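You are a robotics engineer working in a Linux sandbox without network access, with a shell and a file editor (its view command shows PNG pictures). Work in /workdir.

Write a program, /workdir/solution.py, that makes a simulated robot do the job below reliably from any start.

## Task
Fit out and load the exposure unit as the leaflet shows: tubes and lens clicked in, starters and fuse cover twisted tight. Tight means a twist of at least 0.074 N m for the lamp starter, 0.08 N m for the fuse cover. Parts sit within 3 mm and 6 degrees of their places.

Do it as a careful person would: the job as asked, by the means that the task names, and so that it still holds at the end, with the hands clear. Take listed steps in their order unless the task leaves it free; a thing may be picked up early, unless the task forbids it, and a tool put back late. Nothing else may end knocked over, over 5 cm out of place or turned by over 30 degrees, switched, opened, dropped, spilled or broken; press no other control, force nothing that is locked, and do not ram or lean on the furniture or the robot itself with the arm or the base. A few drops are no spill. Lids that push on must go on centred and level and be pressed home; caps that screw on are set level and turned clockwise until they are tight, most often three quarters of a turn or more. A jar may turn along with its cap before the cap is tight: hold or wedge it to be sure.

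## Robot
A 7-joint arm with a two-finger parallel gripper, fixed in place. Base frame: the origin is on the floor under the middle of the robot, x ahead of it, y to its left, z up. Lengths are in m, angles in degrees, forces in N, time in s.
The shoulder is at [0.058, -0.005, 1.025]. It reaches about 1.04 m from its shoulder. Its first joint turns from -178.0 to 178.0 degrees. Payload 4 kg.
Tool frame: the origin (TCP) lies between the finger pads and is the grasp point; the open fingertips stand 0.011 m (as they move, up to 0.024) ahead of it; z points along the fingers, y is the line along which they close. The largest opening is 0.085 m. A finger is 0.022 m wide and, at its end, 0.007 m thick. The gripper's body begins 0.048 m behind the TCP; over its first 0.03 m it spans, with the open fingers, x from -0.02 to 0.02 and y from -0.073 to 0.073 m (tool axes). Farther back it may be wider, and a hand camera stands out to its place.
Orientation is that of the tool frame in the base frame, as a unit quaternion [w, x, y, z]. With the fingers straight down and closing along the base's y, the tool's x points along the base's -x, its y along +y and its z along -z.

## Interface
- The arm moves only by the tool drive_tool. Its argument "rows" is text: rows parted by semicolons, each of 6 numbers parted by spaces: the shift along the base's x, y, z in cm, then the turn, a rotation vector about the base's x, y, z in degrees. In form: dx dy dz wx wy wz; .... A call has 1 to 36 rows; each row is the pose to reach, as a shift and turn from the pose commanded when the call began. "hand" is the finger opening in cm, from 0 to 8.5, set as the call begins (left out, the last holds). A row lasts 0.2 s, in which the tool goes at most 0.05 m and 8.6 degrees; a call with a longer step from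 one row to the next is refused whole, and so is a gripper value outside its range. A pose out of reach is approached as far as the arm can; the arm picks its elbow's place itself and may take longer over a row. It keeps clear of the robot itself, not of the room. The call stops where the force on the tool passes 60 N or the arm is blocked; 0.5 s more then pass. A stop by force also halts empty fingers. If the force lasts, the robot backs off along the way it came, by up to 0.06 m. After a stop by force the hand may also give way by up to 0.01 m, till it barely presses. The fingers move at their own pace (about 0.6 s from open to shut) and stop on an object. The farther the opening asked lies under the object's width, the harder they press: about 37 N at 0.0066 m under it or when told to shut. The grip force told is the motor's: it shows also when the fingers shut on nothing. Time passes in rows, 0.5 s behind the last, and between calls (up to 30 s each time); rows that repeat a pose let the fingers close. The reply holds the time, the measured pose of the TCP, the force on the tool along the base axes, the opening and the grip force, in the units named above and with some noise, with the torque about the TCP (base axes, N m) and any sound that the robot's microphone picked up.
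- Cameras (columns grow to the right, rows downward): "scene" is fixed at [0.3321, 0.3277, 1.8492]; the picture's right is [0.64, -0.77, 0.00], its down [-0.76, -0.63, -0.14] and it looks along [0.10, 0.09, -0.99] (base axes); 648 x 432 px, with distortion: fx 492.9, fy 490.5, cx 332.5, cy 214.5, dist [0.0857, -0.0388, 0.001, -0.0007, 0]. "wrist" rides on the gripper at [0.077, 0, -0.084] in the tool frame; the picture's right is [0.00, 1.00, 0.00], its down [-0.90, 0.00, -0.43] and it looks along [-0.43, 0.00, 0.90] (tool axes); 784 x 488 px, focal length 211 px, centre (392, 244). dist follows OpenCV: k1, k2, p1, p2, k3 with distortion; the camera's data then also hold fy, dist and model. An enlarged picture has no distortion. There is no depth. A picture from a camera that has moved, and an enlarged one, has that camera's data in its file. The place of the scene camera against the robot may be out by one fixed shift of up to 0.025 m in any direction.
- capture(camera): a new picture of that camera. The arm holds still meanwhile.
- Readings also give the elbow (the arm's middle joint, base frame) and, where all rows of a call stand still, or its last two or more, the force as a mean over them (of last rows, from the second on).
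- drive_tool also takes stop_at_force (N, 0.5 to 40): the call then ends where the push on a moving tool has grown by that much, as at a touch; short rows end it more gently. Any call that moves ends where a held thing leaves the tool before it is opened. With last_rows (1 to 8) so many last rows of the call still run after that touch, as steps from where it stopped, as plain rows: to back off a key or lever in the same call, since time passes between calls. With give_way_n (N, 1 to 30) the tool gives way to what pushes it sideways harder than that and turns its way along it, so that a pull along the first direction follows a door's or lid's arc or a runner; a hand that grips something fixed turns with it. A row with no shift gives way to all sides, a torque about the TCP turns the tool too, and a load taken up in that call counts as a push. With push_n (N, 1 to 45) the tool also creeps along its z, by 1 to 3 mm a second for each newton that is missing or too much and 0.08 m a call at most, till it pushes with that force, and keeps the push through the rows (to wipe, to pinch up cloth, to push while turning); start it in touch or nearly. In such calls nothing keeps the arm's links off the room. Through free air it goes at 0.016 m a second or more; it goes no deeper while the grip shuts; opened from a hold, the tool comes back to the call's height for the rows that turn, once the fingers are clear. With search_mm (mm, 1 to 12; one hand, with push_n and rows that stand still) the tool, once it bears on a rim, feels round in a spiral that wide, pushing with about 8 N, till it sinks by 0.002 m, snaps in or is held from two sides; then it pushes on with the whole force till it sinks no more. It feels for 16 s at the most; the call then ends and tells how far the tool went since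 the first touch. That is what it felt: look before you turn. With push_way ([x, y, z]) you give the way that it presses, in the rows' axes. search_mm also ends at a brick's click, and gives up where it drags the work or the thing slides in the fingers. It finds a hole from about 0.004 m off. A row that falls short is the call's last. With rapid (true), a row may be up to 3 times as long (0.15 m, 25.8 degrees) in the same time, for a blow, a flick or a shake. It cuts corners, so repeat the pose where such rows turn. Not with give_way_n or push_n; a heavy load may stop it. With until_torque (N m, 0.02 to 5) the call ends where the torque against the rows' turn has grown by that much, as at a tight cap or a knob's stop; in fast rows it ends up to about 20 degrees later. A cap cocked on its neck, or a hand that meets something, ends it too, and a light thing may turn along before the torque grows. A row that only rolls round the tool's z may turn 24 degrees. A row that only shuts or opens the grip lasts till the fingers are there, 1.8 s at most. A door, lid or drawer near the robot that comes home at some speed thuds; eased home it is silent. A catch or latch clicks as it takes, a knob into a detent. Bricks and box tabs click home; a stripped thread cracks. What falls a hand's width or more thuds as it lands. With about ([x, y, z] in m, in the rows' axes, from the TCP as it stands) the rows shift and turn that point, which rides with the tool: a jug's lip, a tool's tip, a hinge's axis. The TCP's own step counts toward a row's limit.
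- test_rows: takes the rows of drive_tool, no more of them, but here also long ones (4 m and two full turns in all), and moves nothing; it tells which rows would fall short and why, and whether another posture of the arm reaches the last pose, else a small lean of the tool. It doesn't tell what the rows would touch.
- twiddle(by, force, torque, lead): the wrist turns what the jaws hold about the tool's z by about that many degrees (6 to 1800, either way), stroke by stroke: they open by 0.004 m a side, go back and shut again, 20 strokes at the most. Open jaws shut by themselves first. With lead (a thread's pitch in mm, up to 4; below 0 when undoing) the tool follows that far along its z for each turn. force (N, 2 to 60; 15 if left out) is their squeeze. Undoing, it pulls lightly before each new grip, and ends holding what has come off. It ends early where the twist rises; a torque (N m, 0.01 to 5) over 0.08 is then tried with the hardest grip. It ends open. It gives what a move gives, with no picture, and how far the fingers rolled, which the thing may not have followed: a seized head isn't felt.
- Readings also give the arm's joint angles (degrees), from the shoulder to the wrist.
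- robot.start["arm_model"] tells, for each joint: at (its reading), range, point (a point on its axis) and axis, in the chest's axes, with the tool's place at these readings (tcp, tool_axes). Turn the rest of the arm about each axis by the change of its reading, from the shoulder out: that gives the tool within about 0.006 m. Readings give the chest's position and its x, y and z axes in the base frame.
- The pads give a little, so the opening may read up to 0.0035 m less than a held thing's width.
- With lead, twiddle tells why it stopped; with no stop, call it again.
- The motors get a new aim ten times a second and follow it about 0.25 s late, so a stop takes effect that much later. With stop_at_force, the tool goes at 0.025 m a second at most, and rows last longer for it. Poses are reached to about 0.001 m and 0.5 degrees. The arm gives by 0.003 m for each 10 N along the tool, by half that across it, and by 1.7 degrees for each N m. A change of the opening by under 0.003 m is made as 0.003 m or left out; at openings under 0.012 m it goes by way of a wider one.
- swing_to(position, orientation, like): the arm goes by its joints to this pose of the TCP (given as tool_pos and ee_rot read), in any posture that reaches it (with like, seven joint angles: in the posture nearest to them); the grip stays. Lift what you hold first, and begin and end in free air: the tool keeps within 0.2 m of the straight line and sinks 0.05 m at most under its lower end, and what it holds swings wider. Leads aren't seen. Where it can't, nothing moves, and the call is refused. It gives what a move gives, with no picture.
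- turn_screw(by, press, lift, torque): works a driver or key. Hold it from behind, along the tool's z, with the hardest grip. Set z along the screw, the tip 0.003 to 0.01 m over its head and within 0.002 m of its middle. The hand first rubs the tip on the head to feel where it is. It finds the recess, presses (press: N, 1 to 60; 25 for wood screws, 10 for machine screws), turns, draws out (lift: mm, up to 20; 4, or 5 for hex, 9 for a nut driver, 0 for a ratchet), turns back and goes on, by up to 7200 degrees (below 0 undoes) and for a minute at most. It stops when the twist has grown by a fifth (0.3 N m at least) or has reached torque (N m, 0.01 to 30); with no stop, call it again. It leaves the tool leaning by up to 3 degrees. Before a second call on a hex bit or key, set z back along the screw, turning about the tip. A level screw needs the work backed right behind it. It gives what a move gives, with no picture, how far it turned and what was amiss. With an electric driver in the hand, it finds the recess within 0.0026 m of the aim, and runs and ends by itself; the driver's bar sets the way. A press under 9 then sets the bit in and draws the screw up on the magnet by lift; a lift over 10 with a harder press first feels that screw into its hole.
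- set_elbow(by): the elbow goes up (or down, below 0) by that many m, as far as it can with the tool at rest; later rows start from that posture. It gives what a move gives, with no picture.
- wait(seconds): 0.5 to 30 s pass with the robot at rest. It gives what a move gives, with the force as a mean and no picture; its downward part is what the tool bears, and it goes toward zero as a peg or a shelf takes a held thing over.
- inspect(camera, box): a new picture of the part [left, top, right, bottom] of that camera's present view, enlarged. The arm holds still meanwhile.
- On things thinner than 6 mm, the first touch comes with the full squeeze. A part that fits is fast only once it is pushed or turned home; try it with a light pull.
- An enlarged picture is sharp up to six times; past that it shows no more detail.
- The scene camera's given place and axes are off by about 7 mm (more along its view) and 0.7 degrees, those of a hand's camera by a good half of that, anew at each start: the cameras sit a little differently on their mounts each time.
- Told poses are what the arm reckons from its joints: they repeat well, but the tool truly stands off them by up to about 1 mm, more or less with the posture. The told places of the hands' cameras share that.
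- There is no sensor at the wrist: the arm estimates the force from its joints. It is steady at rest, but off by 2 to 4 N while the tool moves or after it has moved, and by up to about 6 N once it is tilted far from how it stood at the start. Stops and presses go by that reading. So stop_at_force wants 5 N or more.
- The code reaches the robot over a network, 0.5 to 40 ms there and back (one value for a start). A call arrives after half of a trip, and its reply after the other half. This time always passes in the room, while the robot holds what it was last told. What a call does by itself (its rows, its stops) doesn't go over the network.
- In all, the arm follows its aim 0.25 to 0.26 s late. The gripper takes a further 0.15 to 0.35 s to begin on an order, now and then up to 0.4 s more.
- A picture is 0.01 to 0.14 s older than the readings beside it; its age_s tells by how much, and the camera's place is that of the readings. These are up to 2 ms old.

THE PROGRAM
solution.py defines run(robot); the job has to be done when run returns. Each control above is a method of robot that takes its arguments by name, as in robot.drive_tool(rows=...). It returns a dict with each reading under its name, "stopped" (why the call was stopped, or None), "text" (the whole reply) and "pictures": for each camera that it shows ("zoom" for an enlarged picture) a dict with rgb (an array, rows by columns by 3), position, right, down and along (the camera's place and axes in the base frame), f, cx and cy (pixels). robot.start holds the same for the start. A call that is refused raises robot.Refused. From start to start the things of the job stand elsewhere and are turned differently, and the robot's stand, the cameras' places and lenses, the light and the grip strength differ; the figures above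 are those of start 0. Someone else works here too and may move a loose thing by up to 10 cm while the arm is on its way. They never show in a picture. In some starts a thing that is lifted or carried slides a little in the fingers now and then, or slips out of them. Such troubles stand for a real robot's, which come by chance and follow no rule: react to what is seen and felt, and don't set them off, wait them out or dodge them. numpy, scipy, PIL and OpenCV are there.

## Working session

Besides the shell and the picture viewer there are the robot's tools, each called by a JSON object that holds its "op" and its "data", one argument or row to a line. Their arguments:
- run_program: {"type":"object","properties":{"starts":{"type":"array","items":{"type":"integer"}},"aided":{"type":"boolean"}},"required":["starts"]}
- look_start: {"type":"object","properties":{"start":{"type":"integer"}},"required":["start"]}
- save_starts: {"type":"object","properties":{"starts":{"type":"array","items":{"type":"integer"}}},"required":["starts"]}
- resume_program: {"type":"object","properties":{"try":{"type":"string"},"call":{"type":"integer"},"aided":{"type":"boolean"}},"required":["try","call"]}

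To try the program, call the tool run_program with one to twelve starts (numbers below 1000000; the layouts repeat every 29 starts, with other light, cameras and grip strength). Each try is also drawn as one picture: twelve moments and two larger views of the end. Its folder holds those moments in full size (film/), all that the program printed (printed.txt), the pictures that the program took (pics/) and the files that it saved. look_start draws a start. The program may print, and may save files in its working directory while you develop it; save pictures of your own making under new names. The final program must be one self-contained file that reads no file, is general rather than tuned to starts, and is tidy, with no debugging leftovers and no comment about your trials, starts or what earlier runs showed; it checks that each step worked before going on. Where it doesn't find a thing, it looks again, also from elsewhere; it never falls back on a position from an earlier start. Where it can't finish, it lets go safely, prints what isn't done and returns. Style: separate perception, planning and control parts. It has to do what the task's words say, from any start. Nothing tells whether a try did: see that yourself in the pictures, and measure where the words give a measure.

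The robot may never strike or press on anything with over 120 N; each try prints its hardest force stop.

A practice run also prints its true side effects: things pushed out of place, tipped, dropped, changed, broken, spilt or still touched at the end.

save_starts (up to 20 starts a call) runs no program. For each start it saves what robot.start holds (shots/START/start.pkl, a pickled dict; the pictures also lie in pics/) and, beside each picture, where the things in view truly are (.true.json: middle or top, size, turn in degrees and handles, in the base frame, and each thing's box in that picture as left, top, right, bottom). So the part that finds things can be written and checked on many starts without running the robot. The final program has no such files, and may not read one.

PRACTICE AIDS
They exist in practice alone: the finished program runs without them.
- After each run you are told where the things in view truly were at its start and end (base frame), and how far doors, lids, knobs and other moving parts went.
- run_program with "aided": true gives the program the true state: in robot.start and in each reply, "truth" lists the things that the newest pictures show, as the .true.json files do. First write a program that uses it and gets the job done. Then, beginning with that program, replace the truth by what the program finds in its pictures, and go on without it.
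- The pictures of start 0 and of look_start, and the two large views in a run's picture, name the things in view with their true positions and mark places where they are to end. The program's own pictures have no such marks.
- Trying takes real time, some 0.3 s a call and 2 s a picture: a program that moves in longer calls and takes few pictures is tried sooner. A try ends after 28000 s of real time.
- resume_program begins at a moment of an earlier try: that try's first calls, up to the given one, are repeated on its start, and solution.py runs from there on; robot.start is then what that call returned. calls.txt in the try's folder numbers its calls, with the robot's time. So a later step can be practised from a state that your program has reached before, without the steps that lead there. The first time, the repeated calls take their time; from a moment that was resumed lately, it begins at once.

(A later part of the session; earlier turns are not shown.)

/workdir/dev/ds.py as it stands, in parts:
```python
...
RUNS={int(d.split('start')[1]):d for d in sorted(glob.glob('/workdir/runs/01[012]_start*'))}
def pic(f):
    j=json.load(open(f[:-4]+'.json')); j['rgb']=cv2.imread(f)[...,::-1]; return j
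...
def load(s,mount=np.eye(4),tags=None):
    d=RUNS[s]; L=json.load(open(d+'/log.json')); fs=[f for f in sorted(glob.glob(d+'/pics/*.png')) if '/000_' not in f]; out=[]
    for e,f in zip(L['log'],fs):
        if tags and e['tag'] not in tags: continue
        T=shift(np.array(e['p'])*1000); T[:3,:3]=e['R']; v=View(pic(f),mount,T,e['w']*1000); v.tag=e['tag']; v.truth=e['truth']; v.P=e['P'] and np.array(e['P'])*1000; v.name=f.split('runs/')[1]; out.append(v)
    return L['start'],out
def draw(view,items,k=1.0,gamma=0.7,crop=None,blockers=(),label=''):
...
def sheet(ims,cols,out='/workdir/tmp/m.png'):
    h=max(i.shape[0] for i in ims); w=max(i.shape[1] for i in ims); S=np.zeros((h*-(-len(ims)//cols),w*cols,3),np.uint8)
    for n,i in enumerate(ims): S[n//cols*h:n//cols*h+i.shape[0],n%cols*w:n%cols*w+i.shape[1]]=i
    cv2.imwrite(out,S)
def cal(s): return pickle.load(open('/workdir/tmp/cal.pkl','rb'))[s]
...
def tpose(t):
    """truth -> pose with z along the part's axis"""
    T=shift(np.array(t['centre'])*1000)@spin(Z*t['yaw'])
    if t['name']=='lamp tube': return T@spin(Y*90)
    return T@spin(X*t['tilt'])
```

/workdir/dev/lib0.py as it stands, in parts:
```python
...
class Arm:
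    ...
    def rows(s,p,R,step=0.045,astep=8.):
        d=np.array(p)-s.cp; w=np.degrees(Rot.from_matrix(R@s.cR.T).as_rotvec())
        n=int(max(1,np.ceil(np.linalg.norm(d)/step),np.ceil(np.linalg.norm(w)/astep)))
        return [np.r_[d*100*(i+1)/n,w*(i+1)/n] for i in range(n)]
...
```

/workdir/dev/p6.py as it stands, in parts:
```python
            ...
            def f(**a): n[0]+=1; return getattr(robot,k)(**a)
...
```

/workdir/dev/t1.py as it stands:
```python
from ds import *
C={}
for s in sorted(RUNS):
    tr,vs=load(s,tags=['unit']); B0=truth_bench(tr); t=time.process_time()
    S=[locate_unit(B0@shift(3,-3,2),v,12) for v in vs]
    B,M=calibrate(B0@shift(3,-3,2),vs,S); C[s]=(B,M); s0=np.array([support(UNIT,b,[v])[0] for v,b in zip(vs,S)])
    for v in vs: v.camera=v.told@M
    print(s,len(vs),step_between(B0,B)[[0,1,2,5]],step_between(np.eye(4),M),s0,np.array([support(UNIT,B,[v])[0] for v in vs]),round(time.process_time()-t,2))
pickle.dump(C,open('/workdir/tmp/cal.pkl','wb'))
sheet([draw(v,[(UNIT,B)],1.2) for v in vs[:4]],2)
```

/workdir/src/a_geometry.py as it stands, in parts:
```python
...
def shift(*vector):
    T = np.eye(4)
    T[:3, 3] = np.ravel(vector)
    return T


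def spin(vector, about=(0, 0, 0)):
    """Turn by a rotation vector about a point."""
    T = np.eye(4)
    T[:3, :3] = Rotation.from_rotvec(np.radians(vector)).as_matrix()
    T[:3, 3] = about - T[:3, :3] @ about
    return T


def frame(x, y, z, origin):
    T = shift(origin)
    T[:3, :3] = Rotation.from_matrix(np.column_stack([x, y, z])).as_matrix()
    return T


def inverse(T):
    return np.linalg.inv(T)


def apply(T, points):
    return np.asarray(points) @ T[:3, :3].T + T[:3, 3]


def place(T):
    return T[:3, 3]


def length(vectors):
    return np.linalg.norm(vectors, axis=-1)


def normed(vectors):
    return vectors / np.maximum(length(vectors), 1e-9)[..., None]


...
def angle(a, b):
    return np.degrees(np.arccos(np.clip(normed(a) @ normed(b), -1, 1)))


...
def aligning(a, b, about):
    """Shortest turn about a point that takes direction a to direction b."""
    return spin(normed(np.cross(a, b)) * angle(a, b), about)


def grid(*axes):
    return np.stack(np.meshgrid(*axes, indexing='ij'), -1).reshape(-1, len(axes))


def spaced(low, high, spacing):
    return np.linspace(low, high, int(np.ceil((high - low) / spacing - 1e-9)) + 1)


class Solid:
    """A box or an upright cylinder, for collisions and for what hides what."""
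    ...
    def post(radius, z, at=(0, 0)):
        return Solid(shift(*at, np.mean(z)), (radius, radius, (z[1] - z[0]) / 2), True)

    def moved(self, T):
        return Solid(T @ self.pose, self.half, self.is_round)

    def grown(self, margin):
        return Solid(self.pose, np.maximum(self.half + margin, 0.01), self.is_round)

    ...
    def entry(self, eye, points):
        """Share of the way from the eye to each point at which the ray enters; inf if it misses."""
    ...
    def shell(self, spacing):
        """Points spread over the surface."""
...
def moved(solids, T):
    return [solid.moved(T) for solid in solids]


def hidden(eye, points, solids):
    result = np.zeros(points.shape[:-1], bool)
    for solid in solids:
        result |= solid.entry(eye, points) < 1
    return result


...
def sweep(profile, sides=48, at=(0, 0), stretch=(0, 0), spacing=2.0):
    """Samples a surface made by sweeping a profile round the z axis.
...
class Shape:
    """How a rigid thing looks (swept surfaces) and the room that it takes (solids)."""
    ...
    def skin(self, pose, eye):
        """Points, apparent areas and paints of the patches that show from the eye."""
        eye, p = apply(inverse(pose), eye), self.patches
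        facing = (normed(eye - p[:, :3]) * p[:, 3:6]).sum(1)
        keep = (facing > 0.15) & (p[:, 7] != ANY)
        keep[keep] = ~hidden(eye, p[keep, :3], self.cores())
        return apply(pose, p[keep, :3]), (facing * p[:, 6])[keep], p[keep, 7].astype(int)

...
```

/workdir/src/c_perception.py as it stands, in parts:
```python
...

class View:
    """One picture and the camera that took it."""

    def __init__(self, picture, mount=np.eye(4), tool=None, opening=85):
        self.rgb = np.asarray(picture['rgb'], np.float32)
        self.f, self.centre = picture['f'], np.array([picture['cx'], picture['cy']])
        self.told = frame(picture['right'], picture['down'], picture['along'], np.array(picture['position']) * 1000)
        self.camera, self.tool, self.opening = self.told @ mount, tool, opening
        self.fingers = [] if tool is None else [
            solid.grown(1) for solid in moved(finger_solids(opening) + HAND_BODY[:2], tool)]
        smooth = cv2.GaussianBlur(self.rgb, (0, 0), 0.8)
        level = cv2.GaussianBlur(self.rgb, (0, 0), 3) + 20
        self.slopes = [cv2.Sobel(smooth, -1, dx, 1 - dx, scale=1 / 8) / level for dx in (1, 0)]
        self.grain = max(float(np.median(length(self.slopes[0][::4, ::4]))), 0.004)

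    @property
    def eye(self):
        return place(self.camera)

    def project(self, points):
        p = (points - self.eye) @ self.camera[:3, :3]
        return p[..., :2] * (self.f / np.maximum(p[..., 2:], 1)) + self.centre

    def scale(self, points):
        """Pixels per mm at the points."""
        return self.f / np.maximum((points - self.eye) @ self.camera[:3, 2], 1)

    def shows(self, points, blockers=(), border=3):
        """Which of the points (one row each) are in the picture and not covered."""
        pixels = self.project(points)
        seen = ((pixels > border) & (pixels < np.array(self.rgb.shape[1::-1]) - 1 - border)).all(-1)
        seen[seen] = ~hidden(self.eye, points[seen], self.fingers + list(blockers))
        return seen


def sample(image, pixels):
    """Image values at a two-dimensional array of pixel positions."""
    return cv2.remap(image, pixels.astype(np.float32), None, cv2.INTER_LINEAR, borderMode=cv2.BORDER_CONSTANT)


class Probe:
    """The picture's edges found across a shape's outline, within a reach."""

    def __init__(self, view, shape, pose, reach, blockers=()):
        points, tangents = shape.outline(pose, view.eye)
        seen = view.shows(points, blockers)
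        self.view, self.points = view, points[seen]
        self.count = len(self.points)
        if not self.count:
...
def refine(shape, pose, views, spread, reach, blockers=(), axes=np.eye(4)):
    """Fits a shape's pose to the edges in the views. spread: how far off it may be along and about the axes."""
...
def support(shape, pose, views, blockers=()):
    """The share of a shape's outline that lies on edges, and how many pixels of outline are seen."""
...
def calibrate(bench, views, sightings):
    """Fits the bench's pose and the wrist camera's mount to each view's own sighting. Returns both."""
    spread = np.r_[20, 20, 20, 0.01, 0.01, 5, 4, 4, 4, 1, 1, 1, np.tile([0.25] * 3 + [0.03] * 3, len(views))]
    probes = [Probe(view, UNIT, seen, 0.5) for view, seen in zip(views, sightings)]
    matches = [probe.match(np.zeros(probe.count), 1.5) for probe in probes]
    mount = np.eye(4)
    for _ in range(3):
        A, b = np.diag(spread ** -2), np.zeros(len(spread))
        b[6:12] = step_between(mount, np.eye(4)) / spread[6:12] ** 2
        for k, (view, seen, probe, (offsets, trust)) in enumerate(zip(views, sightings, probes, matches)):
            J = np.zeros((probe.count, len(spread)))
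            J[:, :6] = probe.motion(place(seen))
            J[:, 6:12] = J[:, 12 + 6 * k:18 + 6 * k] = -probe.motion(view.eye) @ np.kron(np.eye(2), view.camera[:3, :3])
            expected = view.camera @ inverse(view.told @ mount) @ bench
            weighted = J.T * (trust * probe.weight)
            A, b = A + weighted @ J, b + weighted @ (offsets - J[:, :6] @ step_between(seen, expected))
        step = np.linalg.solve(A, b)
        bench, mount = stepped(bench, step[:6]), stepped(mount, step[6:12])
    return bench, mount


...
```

```bash
cd /workdir && export OMP_NUM_THREADS=1 OPENBLAS_NUM_THREADS=1 && cat > src/b_models.py <<'E'
# =====================================================================================
# Models. The bench frame has its origin in the middle of the lamp well, level with the board's top;
# x runs toward the control panel and y toward the leaflet.
# =====================================================================================

ANY, CREAM, GREEN, VIOLET, RED, PINK, BROWN, WOOD, DARK, METAL, WHITE, BLUE = range(12)

SOCKETS = [(181, 75), (131, 75), (181, 25), (131, 25)]
POST, STUB, HOLDER = (136, -50), (185, -75), (-153.5, -120.4)
CLIP_ROWS = [60, 20, -20, -60]
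TABLE, WELL, PANEL = -12, 7, 48
BOARD_X, BOARD_Y = (-398.5, 501.5), (-210, 120)


def square_frame(outer, inner, z):
    return [Solid.box(*sides, z) for s in (-1, 1)
            for sides in [((-outer, outer), (s * inner, s * outer)), ((s * inner, s * outer), (-outer, outer))]]


def unit_shape():
    body = sweep([(104, 2.5, BLUE), (104, PANEL, BLUE), (60, PANEL, ANY)], 4, (51, 0), (51, 0), 4)
    surfaces = [[rows[(rows[:, 0] > 108) | (rows[:, 2] < 40)] for rows in body],
                sweep([(104, PANEL, ANY), (104, 52, BLUE), (101.3, 54.4, BLUE), (100, 54.4, BLUE), (98.2, 52, BLUE),
                       (98.2, PANEL, BLUE), (90, PANEL, BLUE), (90, WELL, METAL), (0, WELL, METAL)], 4, spacing=4),
                sweep([(9, PANEL, DARK), (9, 72.2, DARK), (5.25, 72.2, DARK)], 32, POST),
                sweep([(5.5, PANEL, WHITE), (5.5, 55.2, WHITE), (0, 55.2, WHITE)], 24, STUB)]
    surfaces += [sweep([(15, PANEL, DARK), (15, 56.2, DARK), (11.25, 56.2, DARK)], 32, at) for at in SOCKETS]
    solids = square_frame(104, 90, (0, PANEL)) + square_frame(104, 98, (PANEL - 4, 54.4))
    solids += [Solid.box((100, 206), (-104, 104), (0, PANEL)), Solid.box((-95, 95), (-95, 95), (0, WELL)),
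               Solid.post(9, (40, 72.2), POST), Solid.post(5.5, (40, 57), STUB)]
    solids += [Solid.post(15, (40, 56.2), at) for at in SOCKETS]
    solids += [Solid.box((side * 56, side * 77), (-73, 73), (0, 28)) for side in (-1, 1)]
    solids += [Solid.box((side * 69, side * 77), (-73, 73), (0, 36)) for side in (-1, 1)]
    return Shape(surfaces, solids)


def board_shape():
    middle, half = np.mean([BOARD_X, BOARD_Y], 1), np.ptp([BOARD_X, BOARD_Y], axis=1) / 2
    surfaces = [sweep([(100, TABLE, WOOD), (100, 0, WOOD), (0, 0, WOOD)], 4, middle, half - 100, 10),
                sweep([(11, 0, WOOD), (11, 14, WOOD), (5.7, 14, WOOD)], 32, HOLDER)]
    solids = [Solid.box(BOARD_X, BOARD_Y, (TABLE - 5, 0)), Solid.post(11, (-5, 14), HOLDER)]
    solids += [Solid.box((x - 4.5, x + 4.5), (y - 14, y + 14), (-5, 12)) for x in (-88, 22, 82, 192) for y in (-140, -187)]
    return Shape(surfaces, solids)


UNIT, BOARD = unit_shape(), board_shape()
TABLE_TOP = Solid.box((-600, 900), (-265, 700), (-60, TABLE))
KEEP_OUT = [Solid(shift(65, 122, 0) @ spin(-29 * X) @ shift(0, 50, 150), (270, 50, 170)),
            Solid.box((620, 900), (-265, 700), (-60, 70))]


class Kind:
    """A sort of loose part. Its z axis points up when it is fitted; a tube's runs along the tube."""

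    def __init__(self, name, count, key, profile, sides=48, extra=(), solids=None):
        self.name, self.count, self.key, self.square = name, count, key, sides == 4
        self.radius, self.half = max(row[0] for row in profile), -min(row[1] for row in profile)
        self.shape = Shape([sweep(profile, sides, spacing=4 if self.square else 1.5), *extra],
                           solids or [Solid.post(self.radius, (-self.half, self.half))])


def tray(outer, inner, half, floor):
    return square_frame(outer, inner, (-half, half)) + [Solid.box((-outer, outer), (-outer, outer), (-half, floor))]


TUBE = Kind('lamp tube', 4, VIOLET, [(0, -67.7, METAL), (7.9, -67.7, METAL), (7.9, -55.7, VIOLET),
                                     (7.9, 55.7, METAL), (7.9, 67.7, METAL), (0, 67.7, METAL)])
STARTER = Kind('starter', 4, GREEN, [(0, -17, CREAM), (9.5, -17, CREAM), (10.7, -15.7, CREAM), (10.7, 3.1, GREEN),
                                     (10.7, 9.9, CREAM), (10.7, 15.9, CREAM), (9.6, 17, CREAM), (0, 17, CREAM)])
FUSE = Kind('fuse', 1, WHITE, [(0, -19, WHITE), (4.2, -19, METAL), (5.1, -18, METAL), (5.1, -10.1, WHITE),
                               (5.1, 10.1, METAL), (5.1, 18, METAL), (4.2, 19, WHITE), (0, 19, WHITE)], 32)
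LENS = Kind('pilot lens', 1, RED, [(0, -10, RED), (10.5, -10, RED), (10.5, 2, ANY), (9, 7, RED), (0, 10, RED)])
COVER = Kind('fuse cover', 1, DARK, [(9.7, -15, DARK), (13.9, -15, DARK), (13.9, 13, ANY), (12.1, 15, DARK),
                                     (0, 15, DARK)], 12)
GLASS = Kind('glass top', 1, WHITE, [(83, -8.5, ANY), (97, -8.5, WHITE), (97, 8.5, WHITE), (83, 8.5, WHITE),
                                     (83, -7, WHITE)], 4, [sweep([(21, -5.5, DARK), (0, -5.5, DARK)], 32)],
             tray(97, 83, 8.5, -5.3))
SCREEN = Kind('screen', 1, PINK, [(0, -13, WOOD), (80, -13, WOOD), (80, 13, WOOD), (62, 13, WOOD), (62, -10.5, PINK),
                                  (0, -10.5, PINK)], 4, solids=tray(80, 62, 13, -11))
PAD = Kind('pressure pad', 1, BROWN, [(0, -37, DARK), (58.7, -37, DARK), (58.7, -15.7, BROWN), (59, -9.2, BROWN),
                                      (0, -9.2, BROWN)], 4,
           [sweep([(7, -9.2, ANY), (7, -9, METAL), (7, 34.8, METAL), (0, 37.5, METAL)], 24)],
           [Solid.box((-59, 59), (-59, 59), (-37, -9.2)), Solid.post(7, (-20, 37))])
RING = Kind('ring weight', 2, DARK, [(7.85, -8, DARK), (26, -8, DARK), (26, 8, DARK), (7.85, 8, DARK)])
KINDS = [GLASS, SCREEN, PAD, TUBE, RING, STARTER, LENS, COVER, FUSE]
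REVERSIBLE = (TUBE, FUSE, RING)


def finger_lead(opening):
    """How much farther the finger tips stand out than when the hand is wide open."""
    return np.sqrt(57.5 ** 2 - (37 - (85 - opening) / 2) ** 2) - 44


def link(a, b, half_width, half_thickness):
    """A bar in the hand's y-z plane from a to b."""
    a, b = np.r_[0, a], np.r_[0, b]
    along = normed(b - a)
    return Solid(frame(X, np.cross(along, X), along, (a + b) / 2), (half_width, half_thickness, length(b - a) / 2))


def finger_solids(opening):
    half, lead, solids = opening / 2, finger_lead(opening), []
    for s in (-1, 1):
        solids += [Solid.box((-11, 11), (s * half, s * (half + 7)), (lead - 26.5, lead + 11)),
                   link((s * (half + 9), lead + 3), (s * (half + 13), lead - 28), 7, 4),
                   link((s * (half + 10), lead - 31), (s * (half + 31), lead - 38), 13.5, 8),
                   link((s * (half + 7), lead - 40), (s * 13, -78), 19.5, 6),
                   link((s * (half + 26), lead - 38), (s * (61 - (85 - opening) * 0.1), -87 + (85 - opening) * 0.26), 13.5, 6)]
    return solids


HAND_BODY = [Solid.box((-37.5, 37.5), (-43, 43), (-150, -65)), Solid.box((-14, 14), (-68, 68), (-96, -66)),
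             Solid.box((-62, -35), (-30, 30), (-145, -98)), Solid.box((35, 80), (-46, 46), (-170, -135)),
             Solid.box((62, 102), (-23, 23), (-135, -76)), Solid.post(47, (-350, -150))]


E
sed -i '/^UNIT = unit_shape()/d' src/c_perception.py
cat >> dev/ds.py <<'E'
KN={'lamp tube':TUBE,'lamp starter':STARTER,'cartridge fuse':FUSE,'pilot lens':LENS,'fuse cover':COVER,'glass top':GLASS,'coated screen':SCREEN,'pressure pad':PAD,'ring weight':RING}
def gt(s): return pickle.load(open('/workdir/tmp/gt.pkl','rb'))[s]
E
cd dev; python t1.py >/dev/null; cat > t6.py <<'E'
from ds import *
G={}; col={}
for s in sorted(RUNS):
    B,M=cal(s); tr,vs=load(s,M); sv=[v for v in vs if v.tag=='survey']; G[s]=[]
    last={}
    for t in tr:
        if t['name'] not in KN: continue
        k=KN[t['name']]; T=tpose(t); ws=sorted([v for v in vs if v.tag not in('look','fingers') and v.shows(place(T)[None],moved(UNIT.solids,B),border=20)[0]],key=lambda v:-v.scale(place(T)))[:3]
        c=[T]
        if t['tilt'] and k is not TUBE: c=[shift(place(T))@spin(tl*(spin(Z*a)[:3,0]))@spin(Z*(t['yaw'] if k.square else 0)) for a in (range(0,360,30) if t['tilt']!=90 else (t['yaw'],t['yaw']+180)) for tl in ({t['tilt']} if t['tilt']==90 or k.square else {t['tilt'],180-t['tilt']})]
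        if k is COVER: c=[A@spin(Z*a) for A in c for a in (0,15)]
        if not ws: G[s].append((k.name,T,0)); continue
        c=sorted(c,key=lambda A:-support(k.shape,A,ws[:2])[0])[:4]
        r=[refine(k.shape,A,ws,(1,1,1,5,5,5),2) for A in c]; T=max(r,key=lambda A:support(k.shape,A,ws)[0]); G[s].append((k.name,T,support(k.shape,T,ws)[0]))
    print(s,[(n[:5],round(float(q),2)) for n,T,q in G[s] if q<0.75])
    K={k.name:k for k in KINDS}; sol=[[x.grown(2) for x in moved(K[n].shape.solids,T)] for n,T,q in G[s]]; U=[x.grown(1) for x in moved(UNIT.solids,B)]
    def add(key,v,P,bl):
        P=P[v.shows(P,bl)]
        if len(P): col.setdefault((s,key),[]).append(sample(v.rgb,v.project(P)[None,:20000])[0])
    for v in sv:
        for i,(n,T,q) in enumerate(G[s]):
            if q<0.7: continue
            P,a,pt=K[n].shape.skin(T,v.eye); rs=np.random.rand(len(a))<a/max(a.max(),1e-9) if len(a) else []
            for p in set(pt[rs]): add((n,int(p)),v,P[rs&(pt==p)],U+sum(sol[:i]+sol[i+1:],[]))
        allb=U+sum(sol,[])+[x.grown(2) for x in moved(BOARD.solids[1:],B)]
        g=grid(np.arange(-395,500,5),np.arange(-205,118,5),[0]); add(('board',0),v,apply(B,g),allb)
        g=grid(np.arange(-530,600,5),np.arange(-243,118,5),[-12]); add(('table',0),v,apply(B,g),allb+[BOARD.solids[0].moved(B).grown(2)])
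        g=grid(np.arange(-530,600,10),np.arange(-330,-275,5),[-12]); add(('floor',0),v,apply(B,g),[])
        P,a,pt=UNIT.skin(B,v.eye)
        for p in (BLUE,METAL,DARK): add(('unit',p),v,P[pt==p],sum(sol,[]))
pickle.dump(G,open('../tmp/gt.pkl','wb')); pickle.dump({k:np.vstack(v) for k,v in col.items()},open('../tmp/col.pkl','wb'))
E
time python t6.py; cat > t7.py <<'E'
from ds import *
col=pickle.load(open('../tmp/col.pkl','rb')); S=sorted({k[0] for k in col}); keys=sorted({k[1] for k in col})
N='ANY CREAM GREEN VIOLET RED PINK BROWN WOOD DARK METAL WHITE BLUE'.split()
def feat(c): l=np.log(c+8.); return np.c_[l[:,0]-l[:,1],l[:,2]-l[:,1],l.mean(1)]
ref={s:np.median(feat(col[s,('board',0)]),0) for s in S}
for s in S: print(s,ref[s],np.median(feat(col[s,('unit',BLUE)]),0)-ref[s])
m=np.mean(list(ref.values()),0); print('mean',m)
for k in keys:
    F=np.vstack([feat(col[s,k])-ref[s]+[m[0],m[1],0] for s in S if (s,k) in col]); q=np.percentile(F,[5,25,50,75,95],axis=0)
    print('%-13s %-6s'%(k[0],N[k[1]]),'rg',q[:,0],'bg',q[:,1],'L',q[:,2])
E
python t7.py
```

```text
0 []
1 [('start', 0.24), ('start', 0.15), ('pilot', 0.72)]
2 [('glass', 0.68), ('start', 0.73)]
3 [('fuse', 0.69)]
4 []
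5 []
6 [('fuse', 0.7)]
7 [('fuse ', 0.74)]
8 []
11 [('lamp ', 0.66), ('lamp ', 0.64), ('lamp ', 0.59), ('fuse ', 0.65), ('pilot', 0.58)]
14 [('start', 0.38), ('start', 0.22), ('start', 0.1)]
17 []
19 []
21 [('fuse', 0.72), ('start', 0.15)]
0 [ 0.13 -0.2   4.96] [-0.23  0.36 -0.6 ]
1 [ 0.14 -0.22  5.  ] [-0.22  0.35 -0.58]
2 [ 0.17 -0.25  4.94] [-0.22  0.36 -0.55]
3 [ 0.13 -0.22  4.85] [-0.24  0.37 -0.52]
4 [ 0.11 -0.23  4.94] [-0.23  0.36 -0.64]
5 [ 0.17 -0.26  5.04] [-0.23  0.36 -0.57]
6 [ 0.12 -0.22  4.98] [-0.23  0.36 -0.56]
7 [ 0.14 -0.23  4.91] [-0.23  0.36 -0.56]
8 [ 0.14 -0.21  4.93] [-0.23  0.37 -0.58]
11 [ 0.11 -0.22  4.89] [-0.23  0.36 -0.59]
14 [ 0.16 -0.21  4.82] [-0.23  0.36 -0.5 ]
17 [ 0.14 -0.26  4.86] [-0.23  0.36 -0.57]
19 [ 0.1  -0.21  4.81] [-0.23  0.37 -0.55]
21 [ 0.12 -0.21  4.82] [-0.23  0.36 -0.57]
mean [ 0.13 -0.23  4.91]
board         ANY    rg [0.02 0.12 0.13 0.14 0.16] bg [-0.26 -0.24 -0.23 -0.2  -0.13] L [-0.54 -0.19  0.    0.14  0.56]
floor         ANY    rg [-0.03 -0.01  0.    0.02  0.03] bg [0.02 0.04 0.05 0.06 0.08] L [0.13 0.2  0.34 0.48 0.53]
fuse          METAL  rg [-0.03  0.    0.04  0.1   0.13] bg [-0.24 -0.18 -0.08 -0.02  0.02] L [-0.63 -0.32 -0.08  0.2   0.47]
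fuse          WHITE  rg [-0.01  0.    0.03  0.07  0.1 ] bg [-0.16 -0.11 -0.06 -0.01  0.01] L [-0.34  0.    0.17  0.33  0.69]
fuse cover    DARK   rg [-0.04 -0.02 -0.01  0.05  0.11] bg [-0.19 -0.07  0.01  0.03  0.06] L [-1.15 -0.81 -0.61 -0.5  -0.17]
glass top     DARK   rg [-0.04 -0.02 -0.02 -0.01  0.01] bg [-0.11 -0.01  0.01  0.03  0.06] L [-0.46 -0.34 -0.26 -0.16  0.34]
glass top     WHITE  rg [-0.03 -0.01 -0.    0.04  0.1 ] bg [-0.19 -0.07 -0.01  0.01  0.03] L [-0.17  0.12  0.49  0.6   0.72]
lamp tube     VIOLET rg [0.05 0.07 0.07 0.08 0.09] bg [0.15 0.23 0.25 0.27 0.29] L [-0.19  0.13  0.25  0.33  0.46]
lamp tube     METAL  rg [-0.01  0.01  0.03  0.08  0.14] bg [-0.22 -0.08 -0.02  0.    0.1 ] L [-0.48 -0.24 -0.02  0.22  0.54]
pilot lens    RED    rg [0.32 0.76 1.14 1.41 1.57] bg [-0.26 -0.19 -0.02  0.01  0.04] L [-0.95 -0.6  -0.45 -0.24  0.33]
pressure pad  BROWN  rg [0.21 0.23 0.25 0.26 0.28] bg [-0.26 -0.24 -0.22 -0.2  -0.17] L [-0.68 -0.52 -0.46 -0.4  -0.33]
pressure pad  DARK   rg [-0.02  0.02  0.04  0.08  0.12] bg [-0.18 -0.04 -0.01  0.02  0.05] L [-1.47 -1.35 -1.28 -1.14 -0.8 ]
pressure pad  METAL  rg [0.01 0.03 0.17 0.23 0.29] bg [-0.25 -0.19 -0.13 -0.02  0.  ] L [-0.93 -0.77 -0.62  0.05  0.47]
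ring weight   DARK   rg [-0.05 -0.03 -0.02  0.01  0.1 ] bg [-0.16  0.01  0.05  0.06  0.09] L [-0.83 -0.52 -0.41 -0.28 -0.07]
screen        PINK   rg [0.69 0.8  0.81 0.82 0.84] bg [0.14 0.38 0.4  0.42 0.44] L [-0.77 -0.48 -0.29 -0.18 -0.08]
screen        WOOD   rg [0.21 0.24 0.26 0.29 0.39] bg [-0.49 -0.45 -0.43 -0.41 -0.34] L [-0.77 -0.36 -0.2  -0.09  0.02]
starter       CREAM  rg [0.01 0.04 0.05 0.06 0.1 ] bg [-0.2  -0.15 -0.13 -0.12 -0.11] L [-0.18  0.13  0.31  0.4   0.48]
starter       GREEN  rg [-0.67 -0.6  -0.49 -0.25 -0.03] bg [-0.46 -0.42 -0.39 -0.32 -0.18] L [-0.87 -0.63 -0.51 -0.38  0.07]
table         ANY    rg [-0.14 -0.12 -0.11 -0.1  -0.08] bg [-0.09 -0.08 -0.07 -0.05 -0.01] L [-0.54 -0.3  -0.19  0.05  0.58]
unit          DARK   rg [-0.09 -0.04 -0.02  0.    0.02] bg [-0.    0.02  0.04  0.07  0.13] L [-1.59 -1.28 -1.08 -0.93 -0.8 ]
unit          METAL  rg [-0.06 -0.02  0.    0.04  0.06] bg [-0.04 -0.01  0.01  0.04  0.1 ] L [-0.74 -0.35 -0.15  0.39  0.61]
unit          BLUE   rg [-0.13 -0.11 -0.09 -0.04  0.05] bg [-0.07  0.08  0.13  0.16  0.18] L [-1.23 -0.74 -0.57 -0.43  0.07]
real	0m32.726s
user	0m31.935s
sys	0m0.608s
```

```bash
cd /workdir && export OMP_NUM_THREADS=1 OPENBLAS_NUM_THREADS=1 && python - <<'E'
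p='src/b_models.py'; s=open(p).read()
s=s.replace('''ANY, CREAM, GREEN, VIOLET, RED, PINK, BROWN, WOOD, DARK, METAL, WHITE, BLUE = range(12)
''','''ANY, CREAM, GREEN, VIOLET, RED, PINK, BROWN, WOOD, DARK, METAL, WHITE, BLUE, PLY, BAIZE = range(14)

# Each paint's log red/green, log blue/green and log brightness in white light, then their spreads.
PAINTS = np.array([[0, 0, 0, 1, 1, 2],
                   [0.05, -0.135, 0.3, 0.035, 0.04, 0.4], [-0.55, -0.41, -0.5, 0.2, 0.12, 0.45],
                   [0.07, 0.25, 0.2, 0.05, 0.07, 0.5], [1.1, -0.08, -0.4, 0.45, 0.16, 0.6],
                   [0.81, 0.4, -0.35, 0.15, 0.11, 0.5], [0.25, -0.22, -0.46, 0.05, 0.06, 0.35],
                   [0.27, -0.43, -0.2, 0.08, 0.08, 0.5], [0, 0.01, -0.75, 0.05, 0.07, 0.45],
                   [0.03, -0.05, 0, 0.06, 0.1, 0.7], [0.01, -0.03, 0.4, 0.04, 0.055, 0.35],
                   [-0.1, 0.14, -0.6, 0.04, 0.05, 0.45], [0.13, -0.22, 0, 0.035, 0.04, 0.6],
                   [-0.11, -0.07, -0.1, 0.03, 0.035, 0.6]], np.float32)
''')
s=s.replace('''    solids += [Solid.box((x - 4.5, x + 4.5), (y - 14, y + 14), (-5, 12)) for x in (-88, 22, 82, 192) for y in (-140, -187)]
''','''    solids += [Solid.box((x - 4.5, x + 4.5), (y + side * 8, y + side * 14), (-5, 12))
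               for x in (-88, 22, 82, 192) for y in (-140, -187) for side in (-1, 1)]
''')
s=s.replace("(100, TABLE, WOOD), (100, 0, WOOD), (0, 0, WOOD)","(100, TABLE, PLY), (100, 0, PLY), (0, 0, PLY)")
s=s.replace('''                           solids or [Solid.post(self.radius, (-self.half, self.half))])
''','''                           solids or [Solid.post(self.radius, (-self.half, self.half))])
''')
s=s.replace('''REVERSIBLE = (TUBE, FUSE, RING)
''','''REVERSIBLE = (TUBE, FUSE, RING)


def resting_turns(kind):
    """The ways in which a part may lie about, as turns in the bench frame."""
    def round_about(tilts, count, span=360):
        return [spin(Z * a) @ spin(Y * tilt) for tilt in tilts for a in np.arange(count) * span / count]

    if kind.square:
        level = round_about([0], 18, 90)
        return level + ([T @ spin(way * 10) for T in level[::2] for way in (X, -X, Y, -Y)] if kind is PAD else [])
    if kind is TUBE:
        return round_about([90], 45, 180)
    if kind is RING:
        return [np.eye(4)] + round_about([22], 8) + round_about([90], 8, 180)
    if kind is FUSE:
        return [np.eye(4)] + round_about([90], 12, 180) + round_about([68], 12)
    return [np.eye(4), spin(Y * 180)] + round_about([90], 24) + round_about([65, 115], 12)


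def ground(points):
    """Height of the broad surface under points of the bench frame."""
    x, y = points[..., 0], points[..., 1]
    on_board = (x > BOARD_X[0]) & (x < BOARD_X[1]) & (y > BOARD_Y[0]) & (y < BOARD_Y[1])
    on_unit = (np.abs(x - 51) < 155) & (np.abs(y) < 104)
    in_well = (np.abs(x) < 90) & (np.abs(y) < 90)
    return np.where(in_well, WELL, np.where(on_unit, PANEL, np.where(on_board, 0, TABLE)))


class Thing:
    """A loose part, and where it is believed to be."""

    def __init__(self, kind, pose, score=1.0):
        self.kind, self.pose, self.score, self.fitted = kind, pose, score, False

    @property
    def solids(self):
        return moved(self.kind.shape.solids, self.pose)
''')
open(p,'w').write(s)

p='src/c_perception.py'; s=open(p).read()
i=s.index('class View'); j=s.index('    @property\n    def eye')
s=s[:i]+'''class View:
    """One picture and the camera that took it. fingers: the solids of the hand that may show in it."""

    def __init__(self, rgb, focal, centre, camera, fingers=(), tint=np.zeros(3)):
        self.rgb, self.f, self.centre = np.asarray(rgb, np.float32), focal, np.array(centre)
        self.camera, self.fingers, self.tint = camera, list(fingers), tint
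        smooth = cv2.GaussianBlur(self.rgb, (0, 0), 0.8)
        level = cv2.GaussianBlur(self.rgb, (0, 0), 3) + 20
        self.slopes = [cv2.Sobel(smooth, -1, dx, 1 - dx, scale=1 / 8) / level for dx in (1, 0)]
        self.grain = max(float(np.median(length(self.slopes[0][::4, ::4]))), 0.004)

    @staticmethod
    def of(picture, mount=np.eye(4), fingers=(), tint=np.zeros(3)):
        rgb, focal, centre = picture['rgb'], picture['f'], (picture['cx'], picture['cy'])
        if 'dist' in picture:
            lens = np.array([[focal, 0, centre[0]], [0, picture.get('fy', focal), centre[1]], [0, 0, 1]])
            plain = np.array([[focal, 0, centre[0]], [0, focal, centre[1]], [0, 0, 1]])
            rgb = cv2.undistort(np.ascontiguousarray(rgb), lens, np.array(picture['dist'], float), None, plain)
        told = frame(picture['right'], picture['down'], picture['along'], np.array(picture['position']) * 1000)
        return View(rgb, focal, centre, told @ mount, fingers, tint)

    def window(self, point, radius, pixel):
        """The neighbourhood of a point, resampled to pixels of the given size."""
        zoom, half = 1 / (pixel * self.scale(point)), int(radius / pixel)
        corner = self.project(point) * zoom - half
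        source = cv2.GaussianBlur(self.rgb, (0, 0), max(0.4 / zoom, 0.3))
        rgb = cv2.warpAffine(source, np.c_[np.eye(2) * zoom, -corner], (2 * half + 1,) * 2, borderMode=cv2.BORDER_REPLICATE)
        return View(rgb, self.f * zoom, self.centre * zoom - corner, self.camera, self.fingers, self.tint)

    def colours(self, points):
        return sample(self.rgb, self.project(points)[None])[0]

'''+s[j:]
s=s.replace('''class Probe:''','''def hues(rgb):
    logs = np.log(rgb + 8)
    return np.stack([logs[..., 0] - logs[..., 1], logs[..., 2] - logs[..., 1], logs.mean(-1)], -1)


def paintedness(rgb, tint):
    """For each paint, how much more a colour looks like it than like the bench."""
    miss = ((hues(rgb) - tint).astype(np.float32)[..., None, :] - PAINTS[:, :3]) / PAINTS[:, 3:]
    likeness = np.exp(-0.5 * (miss * miss).sum(-1))
    backdrop = likeness[..., [BLUE, PLY, BAIZE]]
    rival = backdrop.sum(-1, keepdims=True) + 0.05 + likeness
    rival[..., [BLUE, PLY, BAIZE]] -= backdrop
    return likeness / rival


def tint_of(views, bench):
    """The light's colour and the camera's gain, from the blue of the control panel."""
    points = apply(bench, grid(spaced(112, 200, 4), spaced(-98, 98, 4), [PANEL]))
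    colours = np.vstack([view.colours(points)[view.shows(points)] for view in views])
    return np.median(hues(colours), 0) - PAINTS[BLUE, :3]


class Probe:''')
s=s.replace('''            expected = view.camera @ inverse(view.told @ mount) @ bench''','''            expected = view.camera @ inverse(view.camera @ mount) @ bench''')
s=s.rstrip()+'''


def resemblance(shape, pose, views, blockers=()):
    """From 0 to 1, how well the views show the shape at this pose, by its edges and its paints."""
    agreement, area = np.zeros(len(PAINTS)), np.zeros(len(PAINTS))
    for view in views:
        points, areas, paints = shape.skin(pose, view.eye)
        seen = view.shows(points, blockers)
        if seen.any():
            likeness = paintedness(view.colours(points[seen]), view.tint)[np.arange(seen.sum()), paints[seen]]
            agreement += np.bincount(paints[seen], likeness * areas[seen], len(PAINTS))
            area += np.bincount(paints[seen], areas[seen], len(PAINTS))
    if area.sum() < 60:
        return 0.0
    weight = np.sqrt(area) * np.where(np.arange(len(PAINTS)) == METAL, 0.3, 1)
    paint = weight @ (agreement / np.maximum(area, 1e-6)) / weight.sum()
    return support(shape, pose, views, blockers)[0] * min(0.25 + paint * 1.25, 1)


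def seeds(kind, bench, views, blockers, region):
    """Bench points near which the kind's key paint shows, the likeliest first."""
    cell = 2 if kind.radius < 20 and kind is not TUBE else 4
    xs, ys = (np.arange(low, high, cell) for low, high in region)
    points = grid(xs, ys, [0.0])
    points[:, 2] = ground(points) + {PAD: 28, GLASS: 25, SCREEN: 2}.get(kind, 14)
    total, count = np.zeros(len(points)), np.zeros(len(points))
    for view in views:
        world = apply(bench, points)
        seen = np.flatnonzero(view.shows(world))
        pixels = np.rint(view.project(world[seen])).astype(int)
        likeness = paintedness(view.rgb[pixels[:, 1], pixels[:, 0]], view.tint)[:, kind.key]
        covered = np.zeros(len(seen), bool)
        covered[likeness > 0.1] = hidden(view.eye, world[seen[likeness > 0.1]], blockers)
        total[seen] += likeness * ~covered
        count[seen] += ~covered
    level = (total / np.maximum(count, 1)).reshape(len(xs), len(ys)).astype(np.float32)
    size = 2 * kind.radius if kind.square else 24 if kind is TUBE else kind.radius * 1.5
    level = cv2.blur(level, (int(size / cell) | 1,) * 2)
    if kind is FUSE:
        level -= cv2.medianBlur((level * 255).astype(np.uint8), 17) / 255
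    level = level.ravel()
    for _ in range(24):
        best = level.argmax()
        if level[best] < 0.1:
            return
        yield points[best]
        level[length(points[:, :2] - points[best, :2]) < max(kind.radius * 1.3, 14, kind.half * 0.6)] = 0


def guesses(kind, bench, seed, views, blockers, count=4):
    """The resting poses near a bench point that best fit the views."""
    pixel = float(np.clip(kind.shape.radius / 30, 0.6, 2.5))
    span = 50 if kind is TUBE else 12 + 0.4 * kind.radius
    steps = grid(*[spaced(-span, span, 2 * min(pixel, 1.5))] * 2, [0.0]) + seed * [1, 1, 0]
    centre, windows = apply(bench, seed), []
    for view in views:
        window = view.window(centre, kind.shape.radius + 1.5 * span + 15, pixel)
        gx, gy = window.slopes
        edges = [length(gx * np.cos(a) + gy * np.sin(a)) for a in np.arange(8) * np.pi / 8]
        edges = [np.maximum(a - b, 0) / (a + 0.06) for a, b in zip(edges, edges[4:] + edges[:4])]
        edges = cv2.dilate(np.dstack(edges).astype(np.float32), np.ones((2, 2)))
        windows.append((view, window, np.dstack([paintedness(window.rgb, view.tint), edges])))
    ranked, rng = [], np.random.default_rng(0)
    body = kind.shape.patches[rng.integers(len(kind.shape.patches), size=60), :3]
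    for turn in resting_turns(kind):
        low = apply(turn, body) * [0.8, 0.8, 1]
        bottom = apply(turn, kind.shape.edges[:, :3])[:, 2].min()
        spots = steps + np.outer((ground(steps[:, None] + low) - low[:, 2]).max(1) + low[:, 2].min() - bottom, Z)
        pose, score, weight = bench @ shift(seed) @ turn, np.zeros(len(spots)), 1e-6
        for view, window, maps in windows:
            outline, tangents = kind.shape.outline(pose, view.eye)
            skin, areas, paints = kind.shape.skin(pose, view.eye)
            along = window.project(outline + tangents) - window.project(outline)
            layers = np.rint(np.arctan2(along[:, 1], along[:, 0]) * 8 / np.pi + 4).astype(int) % 8 + len(PAINTS)
            moves = window.project(apply(bench, spots)) - window.project(centre)
            areas = areas / np.sqrt(np.bincount(paints, areas)[paints])
            for points, layer, share in ((outline, layers, length(along)), (skin, paints, areas)):
                picks = np.searchsorted(np.cumsum(share), (np.arange(70) + 0.5) / 70 * share.sum())
                picks = picks[view.shows(points[picks], blockers)]
                pixels = np.clip(np.rint(window.project(points[picks]) + moves[:, None]), 0, len(maps) - 1).astype(int)
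                score += maps[pixels[..., 1], pixels[..., 0], layer[picks]].sum(1)
                weight += 0.5 * len(picks) + 0.5 * 70
        ranked.append((score.max() / weight, bench @ shift(spots[score.argmax()]) @ turn))
    ranked.sort(key=lambda entry: -entry[0])
    return [pose for score, pose in ranked[:count] if score > max(0.85 * ranked[0][0], 0.2)]


def settle(kind, bench, pose):
    """The pose exactly level and on the ground, if the part is about so; else None."""
    axis = pose[:3, 2]
    ideal = np.sign(axis[2]) * Z if abs(axis[2]) > 0.7 else normed(axis * [1, 1, 0])
    local = inverse(bench) @ aligning(axis, ideal, place(pose)) @ pose
    rise = ground(place(local)) + (kind.half if abs(axis[2]) > 0.7 else kind.radius - 0.2) - local[2, 3]
    if angle(axis, ideal) < 120 / kind.shape.radius and abs(rise) < 2.5:
        return bench @ shift(rise * Z) @ local
    return None


def pin_down(kind, bench, pose, views, blockers, spread=4.0):
    """Fits a part from a rough pose. Returns the pose and its resemblance."""
    twist = np.degrees(spread / kind.shape.radius)
    pose = refine(kind.shape, pose, views, [spread] * 3 + [twist] * 3, spread, blockers)
    if kind is COVER:
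        pose = max((refine(kind.shape, pose @ spin(Z * a), views, (1, 1, 1, 5, 5, 10), 1, blockers) for a in (0, 15)),
                   key=lambda each: support(kind.shape, each, views, blockers))
    score, level = resemblance(kind.shape, pose, views, blockers), settle(kind, bench, pose)
    if level is not None:
        level = refine(kind.shape, level, views, (2, 2, 0.05, 0.03, 0.03, twist), 1.2, blockers)
        level_score = resemblance(kind.shape, level, views, blockers)
        if level_score > score - 0.04:
            return level, level_score
    return pose, score


def best_views(views, point, blockers, count=3):
    seeing = [view for view in views if view.shows(point[None], blockers, 6)[0]]
    return sorted(seeing, key=lambda view: -view.scale(point) * normed(view.eye - point)[2] ** 2)[:count]


def detect(kind, wanted, bench, views, fixtures, others, region):
    """Up to so many parts of a kind in a region of the bench, apart from the other things."""
    found = []
    for seed in seeds(kind, bench, views, fixtures + [s.grown(2) for t in others for s in t.solids], region):
        point = apply(bench, seed)
        if any(gap(point[None], thing.solids) < 3 for thing in found if thing.score > 0.7):
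            continue
        blockers = fixtures + [s for thing in others for s in thing.solids]
        near = best_views(views, point, blockers)
        fits = [pin_down(kind, bench, pose, near, blockers) for pose in guesses(kind, bench, seed, near, blockers)]
        DEBUG(kind,seed,fits) #DBG
        if fits:
            found.append(Thing(kind, *max(fits, key=lambda fit: fit[1])))
            found = distinct(found, others)
        if sum(thing.score > 0.78 for thing in found) >= wanted:
            break
    return found[:wanted]


def distinct(candidates, others):
    """The convincing candidates that don't take the room of a better one or of another thing."""
    kept = []
    for thing in sorted(candidates, key=lambda each: -each.score):
        inside = np.vstack([solid.grown(-3).shell(8) for solid in thing.solids])
        if thing.score > 0.45 and gap(inside, [s for other in kept + others for s in other.solids]) > 0:
            kept.append(thing)
    return kept


'''
open(p,'w').write(s)
p='dev/ds.py'; s=open(p).read()
s=s.replace("v=View(pic(f),mount,T,e['w']*1000);","v=View.of(pic(f),mount,[x.grown(1) for x in moved(finger_solids(e['w']*1000)+HAND_BODY[:2],T)]); v.tool=T; v.opening=e['w']*1000;")
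s+="\ndef DEBUG(*a): pass\n"
open(p,'w').write(s)
p='dev/t1.py'; s=open(p).read(); s=s.replace("v.told@M","v.camera@M"); open(p,'w').write(s)
E
cd dev; cat > t8.py <<'E'
import ds
from ds import *
if os.environ.get('V'): ds.DEBUG=lambda k,seed,fits: print('    ',k.name,seed,np.array([f[1] for f in fits]))
ims=[]
for s in map(int,sys.argv[1:]) if sys.argv[1:] else sorted(RUNS):
    B,M=cal(s); tr,vs=load(s,M,tags=['unit','survey']); tint=tint_of([v for v in vs if v.tag=='unit'],B); sv=[v for v in vs if v.tag=='survey']
    for v in vs: v.tint=tint
    things=[]; fx=moved(UNIT.solids+BOARD.solids[:2],B); out=[]; t0=time.process_time()
    for k in KINDS:
        t=time.process_time(); f=detect(k,k.count,B,sv,fx,things,((-540,640),(-262,135))); things+=f; G=[T for n,T,q in gt(s) if n==k.name]
        o=[]
        for th in f:
            T=min(G,key=lambda T:length(place(T)-place(th.pose))); a=angle(T[:3,2],th.pose[:3,2]); a=min(a,180-a) if k in REVERSIBLE else a; e=length(place(T)-place(th.pose))
            o.append('%.2f'%th.score+('(%.0fmm %.0fd)'%(e,a) if e>2 or a>6 else ''))
            if e>2 or a>6 or th.score<0.6: ims.append(draw(best_views(sv,place(th.pose),fx)[0],[(k.shape,th.pose),(k.shape,T)],310,0.8,(place(th.pose),k.shape.radius*1.5),label='%d %s'%(s,o[-1])))
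        out.append(k.name.split()[-1][:5]+' '+' '.join(o)+' MISSING'*(k.count-len(f)))
    print(s,len(sv),'%.0fs'%(time.process_time()-t0),' | '.join(out),flush=True)
if ims: sheet(ims[:30],6)
E
V=1 python t8.py 0
```

```text
     glass top [-296.  -22.   25.] [0.64 0.87 0.53]
     screen [316.  14.   2.] [0.91 0.91 0.91]
     pressure pad [ 488. -154.   28.] [0.85 0.85 0.85 0.74]
     lamp tube [ 128. -250.    2.] [0.79 0.79 0.79]
     lamp tube [ 168. -258.    2.] [0.79 0.79 0.79]
     lamp tube [ -72. -190.   14.] [0.87 0.86 0.86]
     lamp tube [   4. -190.   14.] [0.85 0.87 0.87]
     lamp tube [ 128. -142.   14.] [0.84 0.84 0.84]
     lamp tube [-212. -262.    2.] [0.22 0.22 0.22]
     lamp tube [  24. -262.    2.] [0.45 0.21 0.46 0.2 ]
     lamp tube [-168. -262.    2.] [0.15 0.17 0.22 0.12]
     lamp tube [ -36. -262.    2.] [0.22 0.22 0.22 0.22]
     lamp tube [-284. -262.    2.] [0.22 0.22 0.22 0.1 ]
     lamp tube [ 248. -262.    2.] [0.31 0.32 0.31]
     lamp tube [-420. -262.    2.] [0.23 0.23 0.24 0.06]
     lamp tube [ 324. -262.    2.] [0.19 0.2  0.2  0.2 ]
     lamp tube [-328. -262.    2.] [0.21 0.1  0.08 0.21]
     lamp tube [-372. -262.    2.] [0.21 0.09 0.21 0.21]
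     lamp tube [ 520. -262.    2.] [0.2  0.19 0.18]
     lamp tube [ 368. -262.    2.] [0.2  0.2  0.19 0.07]
     lamp tube [ -80. -262.    2.] [0.22 0.22 0.22]
     lamp tube [-124. -262.    2.] [0.2 0.2 0.2]
     ring weight [-40. -62.  21.] [0.37 0.23 0.2  0.22]
     ring weight [-40.  50.  21.] [0.44 0.29 0.21 0.23]
     ring weight [-252.   10.   14.] [0.23 0.27 0.23 0.26]
     ring weight [36. 46. 21.] [0.31 0.27 0.23 0.24]
     ring weight [-40. -26.  21.] [0.35 0.22 0.21 0.26]
     ring weight [-40.  10.  21.] [0.39 0.31 0.2  0.28]
     ring weight [ 36. -62.  21.] [0.29 0.29 0.17 0.18]
     ring weight [ 0. 46. 21.] [0.12 0.11 0.1  0.1 ]
     ring weight [-260. -142.   14.] [0.96 0.84 0.78 0.96]
     ring weight [ -4. -62.  21.] [0.14 0.22 0.19 0.17]
     ring weight [36. 10. 21.] [0.31 0.37 0.14 0.27]
     ring weight [ 36. -26.  21.] [0.29 0.23 0.24 0.34]
     ring weight [-236. -206.   14.] [0.47 0.21 0.19]
     ring weight [-368. -174.   14.] [0.9  0.72 0.74]
     starter [366. -66.  14.] [0.92 0.91]
     starter [310. -86.  14.] [0.89]
     starter [ 242. -130.   14.] [0.89 0.89]
     starter [354. -74.  14.] [0.92 0.91]
     starter [376. -56.  14.] [0.92 0.91 0.59 0.91]
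     starter [ 234. -142.   14.] [0.89 0.89]
     pilot lens [-190. -118.   14.] [0.83 0.83 0.58 0.45]
     fuse cover [-236. -204.   14.] [0.73 0.54 0.5 ]
     fuse cover [-46. -68.  21.] [0.27 0.25 0.48 0.26]
     fuse cover [-44.  54.  21.] [0.37 0.32 0.47 0.37]
     fuse cover [44. 54. 21.] [0.28 0.45 0.2  0.35]
     fuse cover [-46. -44.  21.] [0.37 0.47 0.48 0.43]
     fuse cover [-254.    4.   14.] [0.41 0.32 0.43 0.33]
     fuse cover [-46. -10.  21.] [0.21 0.37 0.43 0.33]
     fuse cover [-46.  36.  21.] [0.35 0.41 0.32 0.42]
     fuse cover [26. 52. 21.] [0.17 0.17 0.17 0.16]
     fuse cover [-46.  10.  21.] [0.43 0.25 0.39 0.24]
     fuse cover [-26.  56.  21.] [0.14 0.29 0.14 0.16]
     fuse cover [ 8. 54. 21.] [0.12 0.08 0.1  0.12]
     fuse cover [-256.   22.   14.] [0.35 0.32 0.41 0.35]
     fuse cover [ 44. -68.  21.] [0.21 0.2  0.38 0.15]
     fuse cover [-28. -66.  21.] [0.28 0.38 0.26 0.29]
     fuse cover [44. 34. 21.] [0.27 0.24 0.13 0.35]
     fuse cover [-36. -28.  21.] [0.23 0.19 0.16 0.24]
     fuse cover [-10.  46.  21.] [0.11 0.2  0.15 0.16]
     fuse cover [ 44. -48.  21.] [0.2  0.36 0.34 0.29]
     fuse cover [-10. -68.  21.] [0.31 0.31 0.29 0.29]
     fuse cover [44. 14. 21.] [0.43 0.41 0.41 0.26]
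     fuse cover [ 24. -68.  21.] [0.24 0.14 0.11 0.18]
     fuse cover [  30. -258.    2.] [0.53 0.34]
     fuse cover [ 44. -28.  21.] [0.38 0.31 0.35 0.27]
     fuse [-362.   82.   14.] [0.   0.   0.04 0.01]
     fuse [  28. -188.   14.] [0.27 0.24 0.3 ]
     fuse [-478. -156.    2.] [0.19]
     fuse [-188. -216.    2.] [0.74]
     fuse [ -96. -190.   14.] [0.31 0.24]
     fuse [-394. -206.   14.] [0.47 0.4  0.45 0.37]
     fuse [166.  -8.  62.] [0.48 0.48]
     fuse [184.  -6.  62.] [0.55 0.44]
     fuse [-392.   82.   14.] [0.07 0.   0.05 0.33]
     fuse [-394. -166.   14.] [0.41 0.39 0.4  0.12]
     fuse [142.  -8.  62.] [0.42 0.31]
     fuse [138. -78.  62.] [0.36 0.4 ]
     fuse [184. -80.  62.] [0.6  0.51]
     fuse [-394. -190.   14.] [0.47 0.4  0.44 0.32]
     fuse [184. -62.  62.] [0.58 0.57]
     fuse [-16. -92.  62.] [0.3  0.27 0.29 0.11]
     fuse [  2. -92.  62.] [0.3  0.29 0.29 0.18]
     fuse [ 612. -214.    2.] [0.1]
     fuse [ 18. -92.  62.] [0.28 0.3  0.31 0.03]
     fuse [128.  -8.  62.] [0.4  0.36]
     fuse [ 32. -92.  62.] [0.28 0.3  0.29 0.14]
     fuse [124. -80.  62.] [0.45]
     fuse [-328.   82.   14.] [0.   0.   0.   0.45]
     fuse [-380. -206.   14.] [0.38 0.38 0.28 0.37]
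0 4 72s top 0.87 | scree 0.91 | pad 0.85 | tube 0.87 0.84 0.79 MISSING | weigh 0.96 0.90 | start 0.92 0.89 0.89 MISSING | lens 0.83 | cover 0.73 | fuse 0.74
```

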